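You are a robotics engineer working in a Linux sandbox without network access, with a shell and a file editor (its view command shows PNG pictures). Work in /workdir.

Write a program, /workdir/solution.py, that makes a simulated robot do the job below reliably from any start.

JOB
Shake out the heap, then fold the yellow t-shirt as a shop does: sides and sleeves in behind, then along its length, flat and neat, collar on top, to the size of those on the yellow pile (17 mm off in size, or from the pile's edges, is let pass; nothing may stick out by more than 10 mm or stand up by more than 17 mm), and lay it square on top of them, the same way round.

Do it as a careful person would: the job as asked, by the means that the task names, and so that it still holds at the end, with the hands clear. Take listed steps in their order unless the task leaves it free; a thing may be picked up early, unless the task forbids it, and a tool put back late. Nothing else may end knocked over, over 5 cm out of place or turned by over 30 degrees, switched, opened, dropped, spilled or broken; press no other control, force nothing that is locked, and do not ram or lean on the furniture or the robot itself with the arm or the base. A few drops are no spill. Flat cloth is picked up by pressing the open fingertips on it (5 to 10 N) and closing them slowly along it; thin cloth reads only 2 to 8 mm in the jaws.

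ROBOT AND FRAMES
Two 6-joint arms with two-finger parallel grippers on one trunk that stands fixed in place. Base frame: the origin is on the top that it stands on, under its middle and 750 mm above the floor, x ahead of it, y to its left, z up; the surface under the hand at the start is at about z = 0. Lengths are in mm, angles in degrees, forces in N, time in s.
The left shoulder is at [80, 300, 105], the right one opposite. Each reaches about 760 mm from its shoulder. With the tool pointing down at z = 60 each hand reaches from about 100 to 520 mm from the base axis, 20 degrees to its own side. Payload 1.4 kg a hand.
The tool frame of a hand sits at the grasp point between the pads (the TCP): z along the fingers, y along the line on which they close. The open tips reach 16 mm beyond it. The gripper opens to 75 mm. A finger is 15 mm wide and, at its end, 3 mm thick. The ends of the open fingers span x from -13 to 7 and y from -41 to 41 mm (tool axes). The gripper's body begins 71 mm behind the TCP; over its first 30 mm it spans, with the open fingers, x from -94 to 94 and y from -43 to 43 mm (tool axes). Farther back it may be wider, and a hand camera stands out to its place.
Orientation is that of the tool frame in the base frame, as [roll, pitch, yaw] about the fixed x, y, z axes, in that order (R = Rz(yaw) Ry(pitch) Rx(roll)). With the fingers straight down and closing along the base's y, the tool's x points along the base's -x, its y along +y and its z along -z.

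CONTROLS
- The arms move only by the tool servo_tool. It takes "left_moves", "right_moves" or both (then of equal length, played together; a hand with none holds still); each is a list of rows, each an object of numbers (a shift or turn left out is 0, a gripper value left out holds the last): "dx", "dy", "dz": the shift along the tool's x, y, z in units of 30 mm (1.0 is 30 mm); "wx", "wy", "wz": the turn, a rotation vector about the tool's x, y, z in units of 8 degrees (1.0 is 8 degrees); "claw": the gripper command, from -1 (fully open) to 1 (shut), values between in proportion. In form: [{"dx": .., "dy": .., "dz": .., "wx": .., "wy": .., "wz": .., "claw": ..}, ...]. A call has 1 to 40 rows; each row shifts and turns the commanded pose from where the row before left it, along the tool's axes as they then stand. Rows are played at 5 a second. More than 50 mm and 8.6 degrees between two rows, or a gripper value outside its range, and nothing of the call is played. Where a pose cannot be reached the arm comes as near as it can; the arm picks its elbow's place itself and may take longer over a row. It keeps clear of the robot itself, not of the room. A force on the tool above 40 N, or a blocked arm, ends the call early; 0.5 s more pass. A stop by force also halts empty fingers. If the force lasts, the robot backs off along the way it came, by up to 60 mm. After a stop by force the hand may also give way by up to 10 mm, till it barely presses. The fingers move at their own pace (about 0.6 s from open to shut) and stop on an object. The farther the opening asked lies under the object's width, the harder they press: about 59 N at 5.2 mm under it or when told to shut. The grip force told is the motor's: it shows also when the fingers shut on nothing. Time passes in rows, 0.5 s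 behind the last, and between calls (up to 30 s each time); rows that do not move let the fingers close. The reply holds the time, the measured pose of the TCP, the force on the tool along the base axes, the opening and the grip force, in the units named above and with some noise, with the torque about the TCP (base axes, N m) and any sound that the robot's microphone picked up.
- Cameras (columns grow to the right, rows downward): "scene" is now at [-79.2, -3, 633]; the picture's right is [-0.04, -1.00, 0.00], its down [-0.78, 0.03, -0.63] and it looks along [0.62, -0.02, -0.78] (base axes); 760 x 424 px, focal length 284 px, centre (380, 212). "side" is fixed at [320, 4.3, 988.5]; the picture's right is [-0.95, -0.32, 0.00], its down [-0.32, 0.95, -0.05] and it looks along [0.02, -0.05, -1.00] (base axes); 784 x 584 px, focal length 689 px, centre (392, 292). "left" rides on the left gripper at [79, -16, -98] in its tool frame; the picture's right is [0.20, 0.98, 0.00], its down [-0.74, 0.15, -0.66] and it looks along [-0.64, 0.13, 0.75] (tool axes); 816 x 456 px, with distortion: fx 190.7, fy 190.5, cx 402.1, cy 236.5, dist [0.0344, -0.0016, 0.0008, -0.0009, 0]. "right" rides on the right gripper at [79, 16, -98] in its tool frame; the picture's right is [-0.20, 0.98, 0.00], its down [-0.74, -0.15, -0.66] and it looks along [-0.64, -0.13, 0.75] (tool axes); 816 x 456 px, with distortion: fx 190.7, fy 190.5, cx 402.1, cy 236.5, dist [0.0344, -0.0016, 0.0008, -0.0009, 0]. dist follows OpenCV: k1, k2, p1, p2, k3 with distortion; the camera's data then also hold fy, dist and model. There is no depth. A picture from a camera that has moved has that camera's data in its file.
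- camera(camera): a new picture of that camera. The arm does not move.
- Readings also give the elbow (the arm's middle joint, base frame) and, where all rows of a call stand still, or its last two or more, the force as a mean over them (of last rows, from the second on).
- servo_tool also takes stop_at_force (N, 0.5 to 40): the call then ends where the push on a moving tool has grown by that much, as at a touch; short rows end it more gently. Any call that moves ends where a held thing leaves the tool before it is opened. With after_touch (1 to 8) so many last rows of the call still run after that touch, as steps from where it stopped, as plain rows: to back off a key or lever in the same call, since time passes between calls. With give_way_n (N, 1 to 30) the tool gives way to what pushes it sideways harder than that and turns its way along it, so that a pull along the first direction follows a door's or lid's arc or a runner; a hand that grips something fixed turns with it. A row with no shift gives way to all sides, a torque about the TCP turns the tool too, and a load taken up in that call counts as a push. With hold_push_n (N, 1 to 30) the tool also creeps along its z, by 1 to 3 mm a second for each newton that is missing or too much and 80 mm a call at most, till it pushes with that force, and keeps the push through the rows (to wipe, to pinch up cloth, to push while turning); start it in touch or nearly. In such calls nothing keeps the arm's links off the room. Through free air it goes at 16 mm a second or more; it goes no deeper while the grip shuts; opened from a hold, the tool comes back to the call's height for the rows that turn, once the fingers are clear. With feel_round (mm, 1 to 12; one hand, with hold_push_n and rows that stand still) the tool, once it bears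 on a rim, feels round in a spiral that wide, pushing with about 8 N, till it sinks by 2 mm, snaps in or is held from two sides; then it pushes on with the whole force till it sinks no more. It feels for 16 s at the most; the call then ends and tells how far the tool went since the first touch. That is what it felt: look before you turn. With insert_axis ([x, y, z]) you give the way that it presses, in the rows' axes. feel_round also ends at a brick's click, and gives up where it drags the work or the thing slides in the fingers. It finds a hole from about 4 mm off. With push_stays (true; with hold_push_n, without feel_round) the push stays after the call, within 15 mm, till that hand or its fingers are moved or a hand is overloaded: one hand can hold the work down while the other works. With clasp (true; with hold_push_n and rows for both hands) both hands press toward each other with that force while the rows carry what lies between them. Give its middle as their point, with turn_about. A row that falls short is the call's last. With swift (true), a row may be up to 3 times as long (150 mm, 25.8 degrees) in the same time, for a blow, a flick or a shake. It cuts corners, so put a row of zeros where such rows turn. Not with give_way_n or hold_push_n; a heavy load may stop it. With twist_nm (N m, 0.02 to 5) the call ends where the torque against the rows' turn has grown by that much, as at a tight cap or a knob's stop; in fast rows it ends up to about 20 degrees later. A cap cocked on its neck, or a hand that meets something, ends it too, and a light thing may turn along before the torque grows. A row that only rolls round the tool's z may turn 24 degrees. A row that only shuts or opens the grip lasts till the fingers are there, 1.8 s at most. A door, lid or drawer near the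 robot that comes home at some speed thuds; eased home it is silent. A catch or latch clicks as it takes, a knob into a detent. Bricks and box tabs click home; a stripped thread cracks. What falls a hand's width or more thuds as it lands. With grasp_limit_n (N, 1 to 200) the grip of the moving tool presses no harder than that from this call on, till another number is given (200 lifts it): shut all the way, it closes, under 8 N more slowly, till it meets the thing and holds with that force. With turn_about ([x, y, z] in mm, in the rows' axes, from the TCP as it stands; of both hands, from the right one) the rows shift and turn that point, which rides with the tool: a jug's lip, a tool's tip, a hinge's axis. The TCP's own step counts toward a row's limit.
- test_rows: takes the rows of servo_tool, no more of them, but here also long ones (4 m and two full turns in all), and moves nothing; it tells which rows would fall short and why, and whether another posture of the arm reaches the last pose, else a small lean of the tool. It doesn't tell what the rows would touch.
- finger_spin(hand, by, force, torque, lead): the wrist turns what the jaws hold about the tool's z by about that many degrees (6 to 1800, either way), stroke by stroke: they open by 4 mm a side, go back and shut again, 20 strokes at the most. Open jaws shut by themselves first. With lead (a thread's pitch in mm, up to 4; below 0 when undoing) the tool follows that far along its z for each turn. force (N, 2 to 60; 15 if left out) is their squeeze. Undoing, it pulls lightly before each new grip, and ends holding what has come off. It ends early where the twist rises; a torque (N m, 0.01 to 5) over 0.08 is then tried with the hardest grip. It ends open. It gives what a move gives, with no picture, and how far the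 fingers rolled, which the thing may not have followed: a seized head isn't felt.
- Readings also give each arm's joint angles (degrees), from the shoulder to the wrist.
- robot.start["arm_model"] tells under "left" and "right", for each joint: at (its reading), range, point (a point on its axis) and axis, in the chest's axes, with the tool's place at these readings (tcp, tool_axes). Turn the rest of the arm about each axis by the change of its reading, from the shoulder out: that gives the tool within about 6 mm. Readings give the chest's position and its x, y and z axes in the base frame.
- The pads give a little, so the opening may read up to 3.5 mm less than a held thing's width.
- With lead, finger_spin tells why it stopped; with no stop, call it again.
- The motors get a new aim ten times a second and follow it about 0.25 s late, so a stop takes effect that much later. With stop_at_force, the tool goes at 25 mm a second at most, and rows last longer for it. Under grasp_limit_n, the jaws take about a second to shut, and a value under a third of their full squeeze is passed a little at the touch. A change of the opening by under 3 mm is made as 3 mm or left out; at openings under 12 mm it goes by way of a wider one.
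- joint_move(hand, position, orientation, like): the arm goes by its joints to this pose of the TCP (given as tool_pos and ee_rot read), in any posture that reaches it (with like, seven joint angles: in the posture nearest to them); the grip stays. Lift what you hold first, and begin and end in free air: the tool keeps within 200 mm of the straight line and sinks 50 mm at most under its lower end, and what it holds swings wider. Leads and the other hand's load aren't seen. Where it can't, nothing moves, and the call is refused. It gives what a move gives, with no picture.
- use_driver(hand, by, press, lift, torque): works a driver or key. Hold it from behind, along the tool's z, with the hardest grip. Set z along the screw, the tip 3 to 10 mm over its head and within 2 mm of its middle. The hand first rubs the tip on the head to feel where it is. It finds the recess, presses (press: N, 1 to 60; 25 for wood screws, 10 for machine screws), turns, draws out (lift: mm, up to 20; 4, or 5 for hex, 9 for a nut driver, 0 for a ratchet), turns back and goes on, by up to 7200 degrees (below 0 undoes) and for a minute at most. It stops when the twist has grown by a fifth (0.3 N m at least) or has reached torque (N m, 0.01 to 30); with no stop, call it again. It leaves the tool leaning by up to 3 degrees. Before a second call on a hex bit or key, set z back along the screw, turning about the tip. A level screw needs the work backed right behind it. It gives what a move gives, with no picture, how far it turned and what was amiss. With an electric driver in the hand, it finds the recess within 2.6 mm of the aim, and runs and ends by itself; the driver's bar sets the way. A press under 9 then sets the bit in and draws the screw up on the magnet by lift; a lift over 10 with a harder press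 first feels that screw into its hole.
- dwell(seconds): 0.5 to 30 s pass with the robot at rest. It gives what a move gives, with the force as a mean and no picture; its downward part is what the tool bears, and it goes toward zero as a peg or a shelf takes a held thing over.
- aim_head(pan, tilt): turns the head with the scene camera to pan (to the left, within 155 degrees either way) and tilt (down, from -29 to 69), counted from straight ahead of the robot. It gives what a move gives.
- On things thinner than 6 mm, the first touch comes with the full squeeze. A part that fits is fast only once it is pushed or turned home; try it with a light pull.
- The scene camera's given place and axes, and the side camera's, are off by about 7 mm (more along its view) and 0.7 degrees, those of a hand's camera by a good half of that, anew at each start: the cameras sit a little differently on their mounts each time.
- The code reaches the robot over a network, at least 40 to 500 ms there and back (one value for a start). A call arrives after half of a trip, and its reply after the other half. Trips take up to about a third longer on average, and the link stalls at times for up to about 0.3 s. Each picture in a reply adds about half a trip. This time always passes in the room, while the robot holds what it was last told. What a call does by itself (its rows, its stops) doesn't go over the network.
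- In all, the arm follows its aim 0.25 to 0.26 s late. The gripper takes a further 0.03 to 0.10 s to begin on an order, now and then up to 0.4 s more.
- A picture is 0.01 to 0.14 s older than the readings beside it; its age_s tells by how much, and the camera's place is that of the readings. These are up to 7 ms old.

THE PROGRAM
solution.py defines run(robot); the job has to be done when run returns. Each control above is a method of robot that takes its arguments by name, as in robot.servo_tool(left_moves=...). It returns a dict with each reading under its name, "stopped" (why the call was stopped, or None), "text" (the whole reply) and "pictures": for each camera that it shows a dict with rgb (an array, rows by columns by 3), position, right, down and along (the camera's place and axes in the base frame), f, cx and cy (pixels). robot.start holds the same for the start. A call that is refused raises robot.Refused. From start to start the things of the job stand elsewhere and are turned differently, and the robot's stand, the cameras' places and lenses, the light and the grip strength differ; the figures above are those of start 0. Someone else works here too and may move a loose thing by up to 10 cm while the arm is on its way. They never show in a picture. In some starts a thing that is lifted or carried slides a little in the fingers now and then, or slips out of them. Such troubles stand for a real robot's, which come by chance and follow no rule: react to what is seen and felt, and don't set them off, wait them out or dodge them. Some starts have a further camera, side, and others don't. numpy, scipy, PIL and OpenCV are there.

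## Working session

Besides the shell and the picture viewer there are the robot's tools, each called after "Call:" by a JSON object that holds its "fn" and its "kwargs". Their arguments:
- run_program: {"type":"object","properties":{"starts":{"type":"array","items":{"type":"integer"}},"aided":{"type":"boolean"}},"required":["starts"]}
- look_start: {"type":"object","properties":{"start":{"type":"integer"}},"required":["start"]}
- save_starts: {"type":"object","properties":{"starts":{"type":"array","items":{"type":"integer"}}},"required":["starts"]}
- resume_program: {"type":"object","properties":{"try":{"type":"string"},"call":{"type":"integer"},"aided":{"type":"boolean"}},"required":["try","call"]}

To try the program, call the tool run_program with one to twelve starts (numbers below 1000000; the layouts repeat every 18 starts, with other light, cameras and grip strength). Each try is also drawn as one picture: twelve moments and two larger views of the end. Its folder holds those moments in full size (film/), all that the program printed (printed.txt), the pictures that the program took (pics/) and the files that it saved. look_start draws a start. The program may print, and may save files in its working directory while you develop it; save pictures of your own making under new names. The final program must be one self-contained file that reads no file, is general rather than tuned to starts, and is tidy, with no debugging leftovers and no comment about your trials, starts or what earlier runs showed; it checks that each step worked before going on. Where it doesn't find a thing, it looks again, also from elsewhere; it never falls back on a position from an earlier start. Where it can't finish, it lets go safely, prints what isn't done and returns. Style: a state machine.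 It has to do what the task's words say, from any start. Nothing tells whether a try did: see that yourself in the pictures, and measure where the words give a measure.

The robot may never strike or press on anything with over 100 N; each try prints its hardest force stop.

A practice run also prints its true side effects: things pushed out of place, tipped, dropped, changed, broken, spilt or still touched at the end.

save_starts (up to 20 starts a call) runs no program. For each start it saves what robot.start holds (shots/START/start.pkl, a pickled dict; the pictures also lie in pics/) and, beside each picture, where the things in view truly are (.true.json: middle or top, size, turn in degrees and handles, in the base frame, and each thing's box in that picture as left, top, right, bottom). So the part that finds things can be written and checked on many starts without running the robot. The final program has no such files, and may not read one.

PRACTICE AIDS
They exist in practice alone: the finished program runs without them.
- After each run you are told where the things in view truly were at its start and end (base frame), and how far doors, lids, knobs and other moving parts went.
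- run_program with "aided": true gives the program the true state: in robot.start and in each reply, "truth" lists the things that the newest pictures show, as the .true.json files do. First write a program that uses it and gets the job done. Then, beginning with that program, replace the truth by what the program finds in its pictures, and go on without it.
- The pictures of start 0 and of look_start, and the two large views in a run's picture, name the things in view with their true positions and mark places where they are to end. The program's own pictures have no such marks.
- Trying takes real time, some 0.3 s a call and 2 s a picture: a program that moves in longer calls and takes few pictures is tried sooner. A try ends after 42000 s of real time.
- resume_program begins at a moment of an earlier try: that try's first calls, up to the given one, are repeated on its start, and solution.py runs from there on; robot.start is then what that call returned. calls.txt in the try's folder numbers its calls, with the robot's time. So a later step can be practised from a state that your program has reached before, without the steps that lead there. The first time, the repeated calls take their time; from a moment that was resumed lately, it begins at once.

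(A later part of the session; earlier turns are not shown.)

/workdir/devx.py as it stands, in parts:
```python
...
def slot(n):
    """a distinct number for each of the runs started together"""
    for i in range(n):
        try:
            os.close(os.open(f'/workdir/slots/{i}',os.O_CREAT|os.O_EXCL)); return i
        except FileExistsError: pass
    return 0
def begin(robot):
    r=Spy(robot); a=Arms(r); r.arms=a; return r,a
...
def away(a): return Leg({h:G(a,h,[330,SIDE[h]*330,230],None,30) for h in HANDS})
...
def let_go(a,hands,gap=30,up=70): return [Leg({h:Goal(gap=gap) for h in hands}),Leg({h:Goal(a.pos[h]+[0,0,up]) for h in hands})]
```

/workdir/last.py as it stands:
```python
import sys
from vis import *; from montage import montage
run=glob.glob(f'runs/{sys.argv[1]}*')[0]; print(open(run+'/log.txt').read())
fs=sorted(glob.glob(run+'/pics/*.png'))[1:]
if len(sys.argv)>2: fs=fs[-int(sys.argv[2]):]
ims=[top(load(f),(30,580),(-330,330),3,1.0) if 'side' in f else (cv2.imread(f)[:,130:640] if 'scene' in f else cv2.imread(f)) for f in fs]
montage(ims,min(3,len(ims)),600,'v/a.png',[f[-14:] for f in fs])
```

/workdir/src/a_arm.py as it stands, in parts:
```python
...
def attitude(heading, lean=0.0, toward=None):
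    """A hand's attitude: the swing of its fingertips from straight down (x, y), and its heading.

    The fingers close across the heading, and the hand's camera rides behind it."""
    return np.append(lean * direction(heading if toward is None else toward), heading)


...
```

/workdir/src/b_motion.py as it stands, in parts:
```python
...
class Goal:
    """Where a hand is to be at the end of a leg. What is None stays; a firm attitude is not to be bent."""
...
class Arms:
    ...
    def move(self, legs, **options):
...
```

View /workdir/v/a.png

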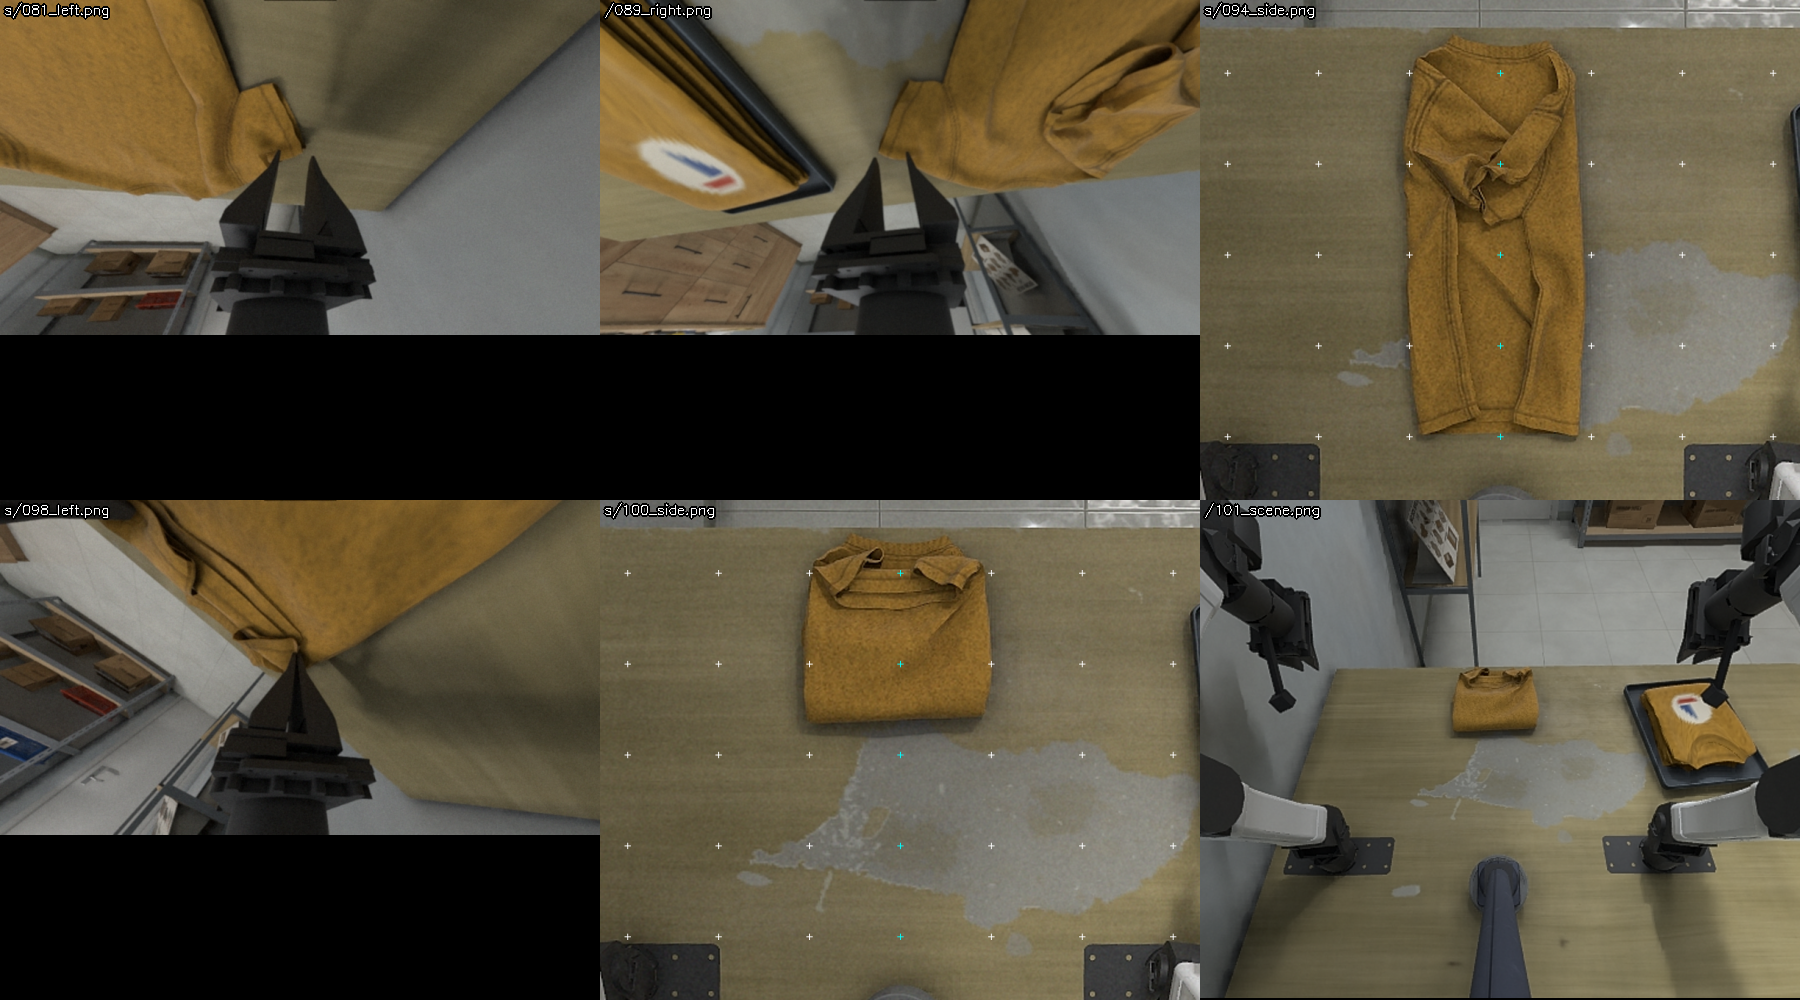

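```bash
cd /workdir && cat > solution.py <<'EOF'
exec(open('/workdir/devx.py').read())
def run(robot):
    r,a=begin(robot); a.walls=[(np.array([0,1.]),425)]
    h='right'; P=(352,5)
    a.move([Leg({h:Goal(np.array([340,-100,130.]),attitude(80,10))}),Leg({h:Goal(at(P,80),attitude(90),55)}),Leg({h:Goal(at(P,35))},pace=25),Leg({h:Goal(at(P,2))},pace=13),Leg({h:Goal(gap=0)},rows=2)])
    M=lambda x,y,z,lean,**k: Leg({h:Goal(np.array([x,y,z*1.]),attitude(90,lean,60))},**k)
    a.move([M(355,5,50,0,pace=25),M(420,5,170,25,pace=35),M(400,0,290,45,pace=35),M(230,-80,290,40)])
    r.camera(camera='scene'); r.camera(camera='left')
    a.move([M(200,-80,245,35,pace=30),M(260,-80,200,30,pace=30),M(420,-80,60,10,pace=30),M(440,-80,35,0,pace=15)])
    r.camera(camera=h)
    a.move(let_go(a,[h],36,70)+[away(a)])
    r.camera(camera='side'); r.camera(camera='scene'); r.camera(camera='right')
EOF
python3 fake.py "((330,330,230),(330,-330,230),40)" | grep -v '>>' | tail -12
```

```text
#1 [0s c0.6+0.0 t=4.9] servo_tool   | r22 [352, 5, 2] e[0, 0, 0] a[3, 4, 90] F[0, 0, 0] g4/0
#2 [0s c0.0+0.0 t=8.4] servo_tool   | r15 [230, -80, 290] e[0, 0, 0] a[20, 35, 90] F[0, 0, 0] g4/0
#3 [0s c0.0+0.0 t=8.4] camera scene 
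#4 [0s c0.0+0.0 t=8.4] camera left 
#5 [0s c0.0+0.0 t=12.1] servo_tool   | r16 [440, -80, 35] e[0, 0, 0] a[0, 0, 90] F[0, 0, 0] g4/0
#6 [0s c0.0+0.0 t=12.1] camera right 
#7 [0s c0.1+0.0 t=15.8] servo_tool   | l16 [330, 330, 230] e[0, 0, 0] a[35, 4, 6] F[0, 0, 0] g75.0/0 | r16 [330, -330, 230] e[0, 0, 0] a[35, -4, -6] F[0, 0, 0] g36.0/0
#8 [0s c0.0+0.0 t=15.8] camera side 
#9 [0s c0.0+0.0 t=15.8] camera scene 
#10 [0s c0.0+0.0 t=15.8] camera right 
```

Call:
{"fn": "resume_program", "kwargs": {"try": "017_start26", "call": 75, "aided": true}}

```text
start 26: the program ran to its end; ended at 182 s after 10 calls; force stops 0; side effects: none; picture: runs/018_start26/film.png
truly, at the start (base frame, mm): yellow t-shirt middle [366.0, -66.0, 33.0], its own corners (two of the hem, then the upper outer ends) [[378.0, -44.0, 1.0], [378.0, -96.0, 2.0], [414.0, -143.0, 1.0], [309.0, -27.0, 1.0]], the middle of its top edge [373.0, -91.0, 69.0], 18% lying open; folded yellow t-shirt middle [338.0, -446.0, 35.0], turned 96.0 degrees; folded yellow t-shirt middle [334.0, -445.0, 14.0], turned 95.0 degrees; stock tray middle [337.0, -443.0, 11.0], turned 96.0 degrees
truly, at the end (base frame, mm): yellow t-shirt middle [375.0, -70.0, 18.0], its own corners (two of the hem, then the upper outer ends) [[239.0, -130.0, 16.0], [271.0, 33.0, 15.0], [388.0, -80.0, 29.0], [392.0, -69.0, 5.0]], the middle of its top edge [295.0, -56.0, 1.0], 27% lying open; folded yellow t-shirt middle [338.0, -446.0, 35.0], turned 96.0 degrees; folded yellow t-shirt middle [334.0, -445.0, 14.0], turned 95.0 degrees; stock tray middle [337.0, -443.0, 11.0], turned 96.0 degrees
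```

```bash
cd /workdir; python3 last.py 018 6
```

```text
#1 [25s c0.6+0.0 t=169.7] servo_tool   | r22 [366, 9, 23] e[14, 4, 21] a[3, 4, 90] F[1, 1, 9] g6.1/56
#2 [66s c0.0+0.0 t=173.3] servo_tool   | r15 [228, -81, 287] e[-2, -1, -3] a[20, 35, 90] F[1, 1, 2] g5.8/56
#3 [68s c0.0+0.0 t=] camera scene  [[250, -75, 54], [239, -3, 104], [229, -61, 224], [262, -48, 232]] n[276, -35, 106] open 0.11 top 308.0
#4 [71s c0.0+0.0 t=] camera left  [[276, -85, 55], [252, -4, 106], [232, -61, 223], [265, -50, 234]] n[288, -38, 110] open 0.13 top 308.0
#5 [106s c0.0+0.0 t=177.5] servo_tool   | r16 [437, -78, 36] e[-3, 2, 1] a[0, 0, 90] F[-6, -4, -1] g5.8/56
#6 [108s c0.0+0.0 t=] camera right  [[241, -126, 17], [274, 30, 14], [397, -80, 27], [397, -68, 5]] n[296, -56, 1] open 0.24 top 68.0
#7 [131s c0.1+0.0 t=182.0] servo_tool   | l16 [329, 330, 229] e[-1, 0, -1] a[30, 3, 6] F[0, 0, -2] g74.2/0 | r16 [329, -330, 228] e[-1, 0, -2] a[35, -4, -6] F[-1, 0, 0] g35.8/0
#8 [131s c0.0+0.0 t=] camera side  [[239, -130, 16], [271, 33, 15], [388, -80, 29], [392, -69, 5]] n[295, -56, 1] open 0.27 top 65.0
#9 [132s c0.0+0.0 t=] camera scene  [[239, -130, 16], [271, 33, 15], [388, -80, 29], [392, -69, 5]] n[295, -56, 1] open 0.27 top 65.0
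#10 [132s c0.0+0.0 t=] camera right  [[239, -130, 16], [271, 33, 15], [388, -80, 29], [392, -69, 5]] n[295, -56, 1] open 0.27 top 65.0
```

View /workdir/v/a.png

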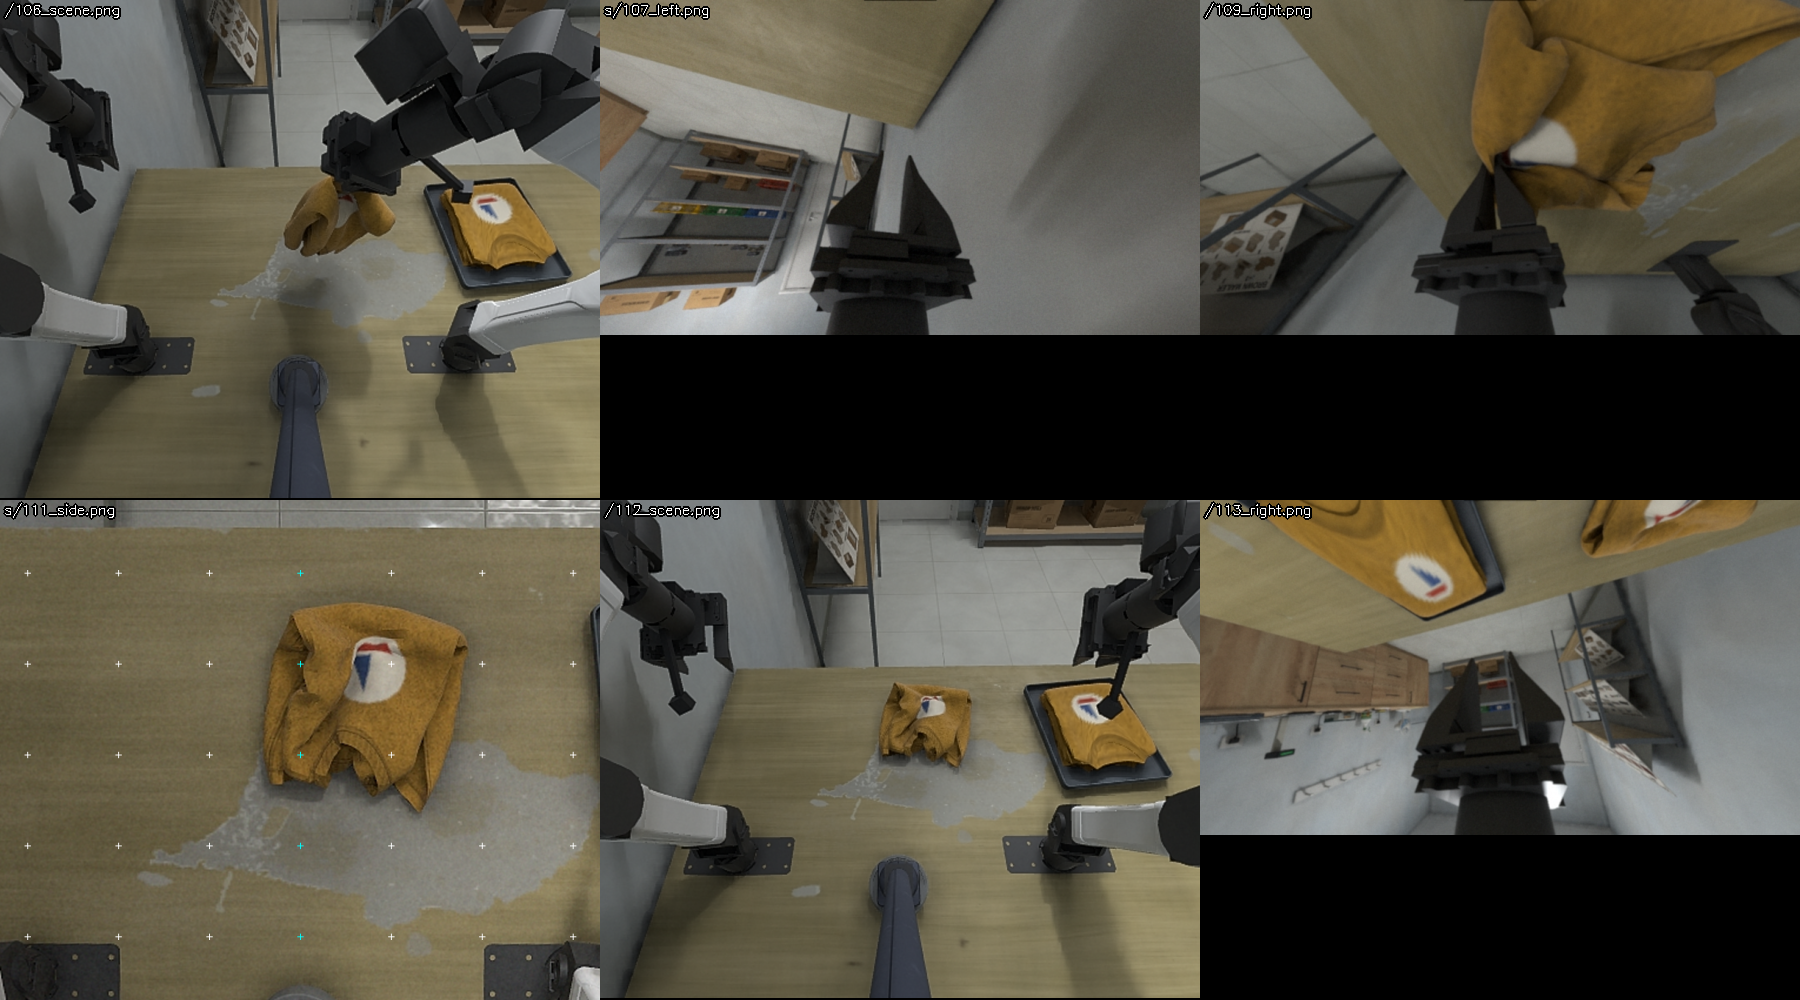

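```bash
cd /workdir && rm -f slots/* && cat > solution.py <<'EOF'
exec(open('/workdir/devx.py').read())
def run(robot):
    r,a=begin(robot); a.walls=[(np.array([0,1.]),425)]; v=slot(2)
    def M(x,z,half,hd,lean,gap=None,**k): return Leg({h:Goal(np.array([x,4+SIDE[h]*half,z*1.]),attitude(-SIDE[h]*hd,lean),gap) for h in HANDS},**k)
    if v==0:
        a.move([M(340,130,110,80,28),M(348,80,82,90,28,48),M(348,35,82,90,28,pace=25),M(348,2,82,90,28,pace=13),M(348,2,82,90,28,0,rows=2)])
        a.move([M(350,50,80,90,28,pace=25),M(420,170,80,85,40,pace=35),M(400,290,80,85,50,pace=35),M(240,290,80,85,50)])
        r.camera(camera='scene')
        a.move([M(220,245,80,85,45,pace=30),M(270,200,80,85,40,pace=30),M(420,60,80,90,30,pace=30),M(440,35,80,90,28,pace=15)])
    else:
        a.move([M(470,130,110,0,10),M(488,85,92,0,10,44),M(488,35,92,0,10,pace=25),M(488,2,92,0,10,pace=13),M(488,2,92,0,10,0,rows=2)])
        a.move([M(485,50,90,0,15,pace=25),M(420,170,90,10,35,pace=35),M(420,270,90,15,45,pace=35)])
        r.camera(camera='scene')
        a.move([M(440,210,90,10,40,pace=30),M(400,170,90,10,35,pace=30),M(270,60,90,0,10,pace=30),M(250,35,90,0,5,pace=15)])
    r.camera(camera='left')
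    a.move(let_go(a,HANDS,30,70)+[away(a)])
    r.camera(camera='side'); r.camera(camera='scene')
EOF
for i in 0 1; do python3 fake.py "((330,330,230),(330,-330,230),40)" | grep servo; done; rm -f slots/*
```

```text
#1 [0s c0.7+0.0 t=4.7] servo_tool   | l21 [348, 86, 2] e[0, 0, 0] a[0, -28, -90] F[0, 0, 0] g4/0 | r21 [348, -78, 2] e[0, 0, 0] a[0, 28, 90] F[0, 0, 0] g4/0
#2 [0s c0.1+0.0 t=8.0] servo_tool   | l14 [240, 84, 290] e[0, 0, 0] a[8, -54, -85] F[0, 0, 0] g4/0 | r14 [240, -76, 290] e[0, 0, 0] a[7, 54, 85] F[0, 0, 0] g4/0
#4 [0s c0.0+0.0 t=11.5] servo_tool   | l15 [440, 84, 35] e[0, 0, 0] a[0, -28, -90] F[0, 0, 0] g4/0 | r15 [440, -76, 35] e[0, 0, 0] a[0, 28, 90] F[0, 0, 0] g4/0
#6 [0s c0.0+0.0 t=15.2] servo_tool   | l16 [330, 330, 230] e[0, 0, 0] a[30, 3, 6] F[0, 0, 0] g30.0/0 | r16 [330, -330, 230] e[0, 0, 0] a[30, -3, -6] F[0, 0, 0] g30.0/0
#1 [0s c0.6+0.0 t=4.1] servo_tool   | l18 [488, 96, 2] e[0, 0, 0] a[15, -2, 0] F[0, 0, 0] g4/0 | r18 [488, -88, 2] e[0, 0, 0] a[14, 2, 0] F[0, 0, 0] g4/0
#2 [0s c0.0+0.0 t=6.4] servo_tool   | l9 [420, 94, 270] e[0, 0, 0] a[43, -12, -15] F[0, 0, 0] g4/0 | r9 [420, -86, 270] e[0, 0, 0] a[43, 12, 15] F[0, 0, 0] g4/0
#4 [0s c0.0+0.0 t=9.7] servo_tool   | l14 [250, 94, 35] e[0, 0, 0] a[5, 0, 0] F[0, 0, 0] g4/0 | r14 [250, -86, 35] e[0, 0, 0] a[8, 4, 0] F[0, 0, 0] g4/0
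#6 [0s c0.0+0.0 t=12.2] servo_tool   | l10 [330, 330, 230] e[0, 0, 0] a[30, 3, 6] F[0, 0, 0] g30.0/0 | r10 [330, -330, 230] e[0, 0, 0] a[30, -3, -6] F[0, 0, 0] g30.0/0
```

Call:
{"fn": "resume_program", "kwargs": {"try": "017_start26", "call": 75, "aided": true}}

```text
start 26: the program ran to its end; ended at 191 s after 8 calls; force stops 0; side effects: none; picture: runs/019_start26/film.png
truly, at the start (base frame, mm): yellow t-shirt middle [366.0, -66.0, 33.0], its own corners (two of the hem, then the upper outer ends) [[378.0, -44.0, 1.0], [378.0, -96.0, 2.0], [414.0, -143.0, 1.0], [309.0, -27.0, 1.0]], the middle of its top edge [373.0, -91.0, 69.0], 18% lying open; folded yellow t-shirt middle [338.0, -446.0, 35.0], turned 96.0 degrees; folded yellow t-shirt middle [334.0, -445.0, 14.0], turned 95.0 degrees; stock tray middle [337.0, -443.0, 11.0], turned 96.0 degrees
truly, at the end (base frame, mm): yellow t-shirt middle [376.0, 2.0, 17.0], its own corners (two of the hem, then the upper outer ends) [[305.0, -60.0, 4.0], [294.0, 56.0, 1.0], [365.0, -15.0, 29.0], [384.0, 9.0, 5.0]], the middle of its top edge [259.0, -1.0, 2.0], 28% lying open; folded yellow t-shirt middle [338.0, -446.0, 35.0], turned 96.0 degrees; folded yellow t-shirt middle [334.0, -445.0, 14.0], turned 95.0 degrees; stock tray middle [337.0, -443.0, 11.0], turned 96.0 degrees
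```

Call:
{"fn": "resume_program", "kwargs": {"try": "017_start26", "call": 75, "aided": true}}

```text
start 26: the program ran to its end; ended at 179 s after 8 calls; force stops 0; side effects: none; picture: runs/020_start26/film.png
truly, at the start (base frame, mm): yellow t-shirt middle [366.0, -66.0, 33.0], its own corners (two of the hem, then the upper outer ends) [[378.0, -44.0, 1.0], [378.0, -96.0, 2.0], [414.0, -143.0, 1.0], [309.0, -27.0, 1.0]], the middle of its top edge [373.0, -91.0, 69.0], 18% lying open; folded yellow t-shirt middle [338.0, -446.0, 35.0], turned 96.0 degrees; folded yellow t-shirt middle [334.0, -445.0, 14.0], turned 95.0 degrees; stock tray middle [337.0, -443.0, 11.0], turned 96.0 degrees
truly, at the end (base frame, mm): yellow t-shirt middle [362.0, 4.0, 11.0], its own corners (two of the hem, then the upper outer ends) [[272.0, -10.0, 23.0], [277.0, 49.0, 53.0], [416.0, -12.0, 7.0], [430.0, 15.0, 36.0]], the middle of its top edge [540.0, 6.0, 2.0], 41% lying open; folded yellow t-shirt middle [338.0, -446.0, 35.0], turned 96.0 degrees; folded yellow t-shirt middle [334.0, -445.0, 14.0], turned 95.0 degrees; stock tray middle [337.0, -443.0, 11.0], turned 96.0 degrees
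```

```bash
cd /workdir; python3 last.py 019 4; cp v/a.png v/b.png; python3 last.py 020 4; python3 -c "
import cv2,numpy as np
def f(n):
    a=cv2.imread(n); return np.hstack([a[:500,:600],a[:500,1200:],a[500:,:600]])
cv2.imwrite('v/a.png',np.vstack([f('v/b.png'),f('v/a.png')]))"
```

```text
#1 [113s c0.3+0.1 t=178.6] servo_tool   | l21 [367, 77, 25] e[19, -9, 23] a[0, -28, -90] F[-1, 2, 8] g6.7/31 | r21 [366, -67, 23] e[18, 11, 21] a[0, 28, 90] F[0, -1, 8] g7.7/10
#2 [168s c0.2+0.0 t=182.2] servo_tool   | l14 [241, 82, 290] e[1, -2, 0] a[8, -54, -85] F[2, 0, 2] g6.7/30 | r14 [236, -76, 286] e[-4, 0, -4] a[7, 54, 85] F[2, 0, 0] g4.5/56
#3 [171s c0.0+0.0 t=] camera scene  [[245, -38, 81], [233, 47, 107], [216, -12, 208], [262, 21, 212]] n[194, 7, 82] open 0.09 top 304.0
#4 [219s c0.0+0.0 t=186.0] servo_tool   | l15 [437, 83, 37] e[-3, -1, 2] a[0, -28, -90] F[-3, 0, 0] g6.7/31 | r15 [436, -75, 38] e[-4, 1, 3] a[0, 28, 90] F[-4, -1, 0] g4.5/56
#5 [221s c0.0+0.0 t=] camera left  [[304, -59, 5], [294, 57, 2], [367, -15, 29], [384, 9, 4]] n[261, -2, 2] open 0.26 top 45.0
#6 [233s c0.0+0.0 t=190.2] servo_tool   | l16 [328, 330, 228] e[-2, 0, -2] a[30, 3, 6] F[-2, 0, -2] g29.4/0 | r16 [330, -331, 228] e[0, -1, -2] a[30, -3, -6] F[2, 0, 0] g29.4/0
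#7 [234s c0.0+0.0 t=] camera side  [[305, -60, 4], [294, 56, 1], [365, -15, 29], [384, 9, 5]] n[259, -1, 2] open 0.28 top 43.0
#8 [234s c0.0+0.0 t=] camera scene  [[305, -60, 4], [294, 56, 1], [365, -15, 29], [384, 9, 5]] n[259, -1, 2] open 0.28 top 43.0

#1 [29s c0.4+0.0 t=169.1] servo_tool   | l16 [490, 87, 25] e[2, -9, 23] a[15, -2, 0] F[-2, 0, 7] g2.6/56 | r16 [494, -75, 28] e[6, 13, 26] a[14, 2, 0] F[-5, -2, 7] g4.2/56
#2 [51s c0.0+0.0 t=171.6] servo_tool   | l9 [420, 88, 266] e[0, -6, -4] a[43, -12, -15] F[-3, 2, -5] g2.6/56 | r9 [419, -82, 265] e[-1, 4, -5] a[43, 12, 15] F[5, 3, 3] g3.8/56
#3 [52s c0.0+0.0 t=] camera scene  [[429, -21, 255], [450, 31, 254], [425, -12, 23], [453, 0, 17]] n[540, 6, 2] open 0.18 top 268.0
#4 [78s c0.1+0.0 t=175.2] servo_tool   | l14 [252, 86, 39] e[2, -8, 4] a[5, 0, 0] F[0, -2, 1] g2.6/56 | r14 [254, -79, 38] e[4, 7, 3] a[8, 4, 0] F[-1, 0, 1] g3.8/56
#5 [79s c0.0+0.0 t=] camera left  [[259, -33, 36], [287, 66, 56], [416, -12, 7], [430, 15, 36]] n[540, 6, 2] open 0.41 top 58.0
#6 [90s c0.0+0.0 t=178.6] servo_tool   | l10 [329, 330, 228] e[-1, 0, -2] a[30, 3, 6] F[0, 0, 1] g29.4/0 | r10 [329, -328, 228] e[-1, 2, -2] a[30, -3, -6] F[-1, -2, -3] g29.8/0
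#7 [91s c0.0+0.0 t=] camera side  [[272, -10, 23], [277, 49, 53], [416, -12, 7], [430, 15, 36]] n[540, 6, 2] open 0.41 top 56.0
#8 [91s c0.0+0.0 t=] camera scene  [[272, -10, 23], [277, 49, 53], [416, -12, 7], [430, 15, 36]] n[540, 6, 2] open 0.41 top 56.0
```

View /workdir/v/a.png

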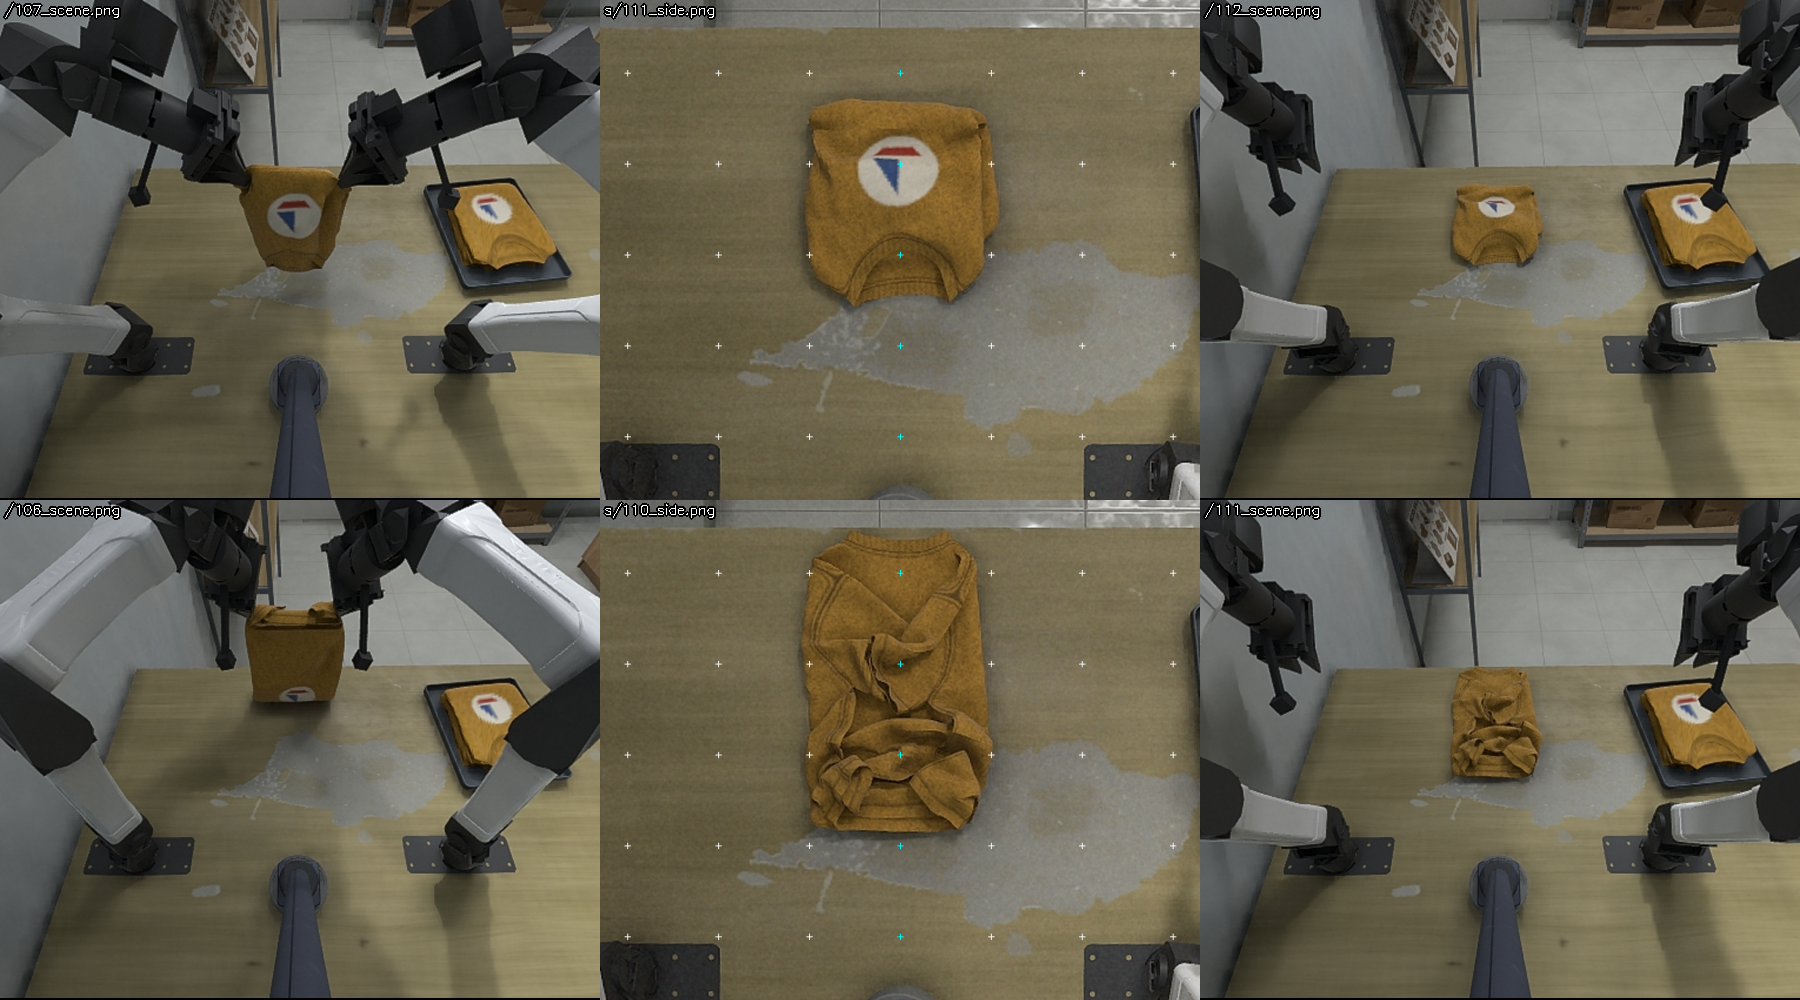

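```bash
cd /workdir && cat >> devx.py <<'EOF'
def survey(r,a,h,c,z=150):
    for dx,dy in ((0,-35),(0,35),(45,0)):
        a.move([Leg({h:Goal(np.array([c[0]+70+dx,c[1]+dy,z*1.]),attitude(0,5))})]); r.camera(camera=h)
EOF
cat > solution.py <<'EOF'
exec(open('/workdir/devx.py').read())
def run(robot):
    r,a=begin(robot); a.walls=[(np.array([0,1.]),425)]; h='left'
    survey(r,a,h,(360,0),130)
    legs=[]
    for y in (70,0,-60):
        A=attitude(0,12,-40)
        legs+=[Leg({h:Goal(np.array([452,y,75.]),attitude(0,10),40)}),Leg({h:Goal(np.array([452,y,0.]))},pace=20),Leg({h:Goal(np.array([452,y,75.]))})]
    a.move(legs)
    survey(r,a,h,(360,0),130)
    a.move([away(a)]); r.camera(camera='side')
EOF
python3 fake.py "((330,330,230),(330,-330,230),40)" | grep servo
```

```text
#1 [0s c0.6+0.0 t=2.9] servo_tool   | l12 [430, -35, 130] e[0, 0, 0] a[20, -13, 0] F[0, 0, 0] g75.0/0
#3 [0s c0.0+0.0 t=3.8] servo_tool   | l2 [430, 35, 130] e[0, 0, 0] a[13, -6, 0] F[0, 0, 0] g75.0/0
#5 [0s c0.0+0.0 t=4.7] servo_tool   | l2 [475, 0, 130] e[0, 0, 0] a[21, -12, 0] F[0, 0, 0] g75.0/0
#7 [0s c0.1+0.0 t=10.0] servo_tool   | l24 [452, -60, 75] e[0, 0, 0] a[21, -10, 0] F[0, 0, 0] g40.0/0
#8 [0s c0.0+0.0 t=10.9] servo_tool   | l2 [430, -35, 130] e[0, 0, 0] a[20, -13, 0] F[0, 0, 0] g40.0/0
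#10 [0s c0.0+0.0 t=11.8] servo_tool   | l2 [430, 35, 130] e[0, 0, 0] a[13, -6, 0] F[0, 0, 0] g40.0/0
#12 [0s c0.0+0.0 t=12.7] servo_tool   | l2 [475, 0, 130] e[0, 0, 0] a[21, -12, 0] F[0, 0, 0] g40.0/0
#14 [0s c0.0+0.0 t=15.6] servo_tool   | l12 [330, 330, 230] e[0, 0, 0] a[30, 3, 6] F[0, 0, 0] g40.0/0 | r12 [330, -330, 230] e[0, 0, 0] a[35, -4, -6] F[0, 0, 0] g75.0/0
```

Call:
{"fn": "resume_program", "kwargs": {"try": "019_start26", "call": 83, "aided": true}}

```text
start 26: the program ran to its end; ended at 208 s after 15 calls; force stops 0; side effects: none; picture: runs/021_start26/film.png
truly, at the start (base frame, mm): yellow t-shirt middle [366.0, -66.0, 33.0], its own corners (two of the hem, then the upper outer ends) [[378.0, -44.0, 1.0], [378.0, -96.0, 2.0], [414.0, -143.0, 1.0], [309.0, -27.0, 1.0]], the middle of its top edge [373.0, -91.0, 69.0], 18% lying open; folded yellow t-shirt middle [338.0, -446.0, 35.0], turned 96.0 degrees; folded yellow t-shirt middle [334.0, -445.0, 14.0], turned 95.0 degrees; stock tray middle [337.0, -443.0, 11.0], turned 96.0 degrees
truly, at the end (base frame, mm): yellow t-shirt middle [380.0, 1.0, 15.0], its own corners (two of the hem, then the upper outer ends) [[305.0, -60.0, 4.0], [294.0, 56.0, 1.0], [370.0, -17.0, 29.0], [389.0, 7.0, 5.0]], the middle of its top edge [261.0, -3.0, 2.0], 30% lying open; folded yellow t-shirt middle [338.0, -446.0, 35.0], turned 96.0 degrees; folded yellow t-shirt middle [334.0, -445.0, 14.0], turned 95.0 degrees; stock tray middle [337.0, -443.0, 11.0], turned 96.0 degrees
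```

```bash
cd /workdir; python3 last.py 021 5
```

```text
#1 [1s c0.4+0.0 t=193.1] servo_tool   | l9 [432, -33, 135] e[2, 2, 5] a[20, -13, 0] F[4, -3, 3] g74.9/0
#2 [2s c0.0+0.0 t=] camera left  [[305, -60, 4], [294, 56, 1], [365, -15, 29], [384, 9, 5]] n[259, -1, 2] open 0.28 top 43.0
#3 [3s c0.0+0.0 t=194.2] servo_tool   | l2 [432, 34, 131] e[2, -1, 1] a[13, -6, 0] F[8, -6, 3] g74.9/0
#4 [3s c0.0+0.0 t=] camera left  [[305, -60, 4], [294, 56, 1], [365, -15, 29], [384, 9, 5]] n[259, -1, 2] open 0.28 top 43.0
#5 [4s c0.0+0.0 t=195.6] servo_tool   | l2 [477, 2, 132] e[2, 2, 2] a[21, -12, 0] F[6, -4, 3] g74.9/0
#6 [4s c0.0+0.0 t=] camera left  [[305, -60, 4], [294, 56, 1], [365, -15, 29], [384, 9, 5]] n[259, -1, 2] open 0.28 top 43.0
#7 [33s c0.2+0.0 t=201.4] servo_tool   | l24 [453, -60, 76] e[1, 0, 1] a[21, -10, 0] F[-6, 5, -3] g39.4/0
#8 [35s c0.0+0.0 t=202.4] servo_tool   | l2 [434, -38, 131] e[4, -3, 1] a[20, -13, 0] F[5, -4, 3] g39.4/0
#9 [35s c0.0+0.0 t=] camera left  [[305, -60, 4], [294, 56, 1], [370, -17, 29], [389, 7, 5]] n[261, -3, 2] open 0.3 top 40.0
#10 [36s c0.0+0.0 t=203.6] servo_tool   | l2 [434, 33, 128] e[4, -2, -2] a[13, -6, 0] F[1, -1, 0] g39.4/0
#11 [37s c0.0+0.0 t=] camera left  [[305, -60, 4], [294, 56, 1], [370, -17, 29], [389, 7, 5]] n[261, -3, 2] open 0.3 top 40.0
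#12 [38s c0.0+0.0 t=204.8] servo_tool   | l2 [478, 2, 132] e[3, 2, 2] a[21, -12, 0] F[-7, 5, -4] g39.4/0
#13 [38s c0.0+0.0 t=] camera left  [[305, -60, 4], [294, 56, 1], [370, -17, 29], [389, 7, 5]] n[261, -3, 2] open 0.3 top 40.0
#14 [39s c0.0+0.0 t=207.3] servo_tool   | l9 [332, 332, 233] e[2, 2, 3] a[30, 3, 6] F[1, 1, 0] g39.4/0 | r9 [330, -330, 230] e[0, 0, 0] a[30, -3, -6] F[-2, 0, -2] g74.9/0
#15 [40s c0.0+0.0 t=] camera side  [[305, -60, 4], [294, 56, 1], [370, -17, 29], [389, 7, 5]] n[261, -3, 2] open 0.3 top 40.0
```

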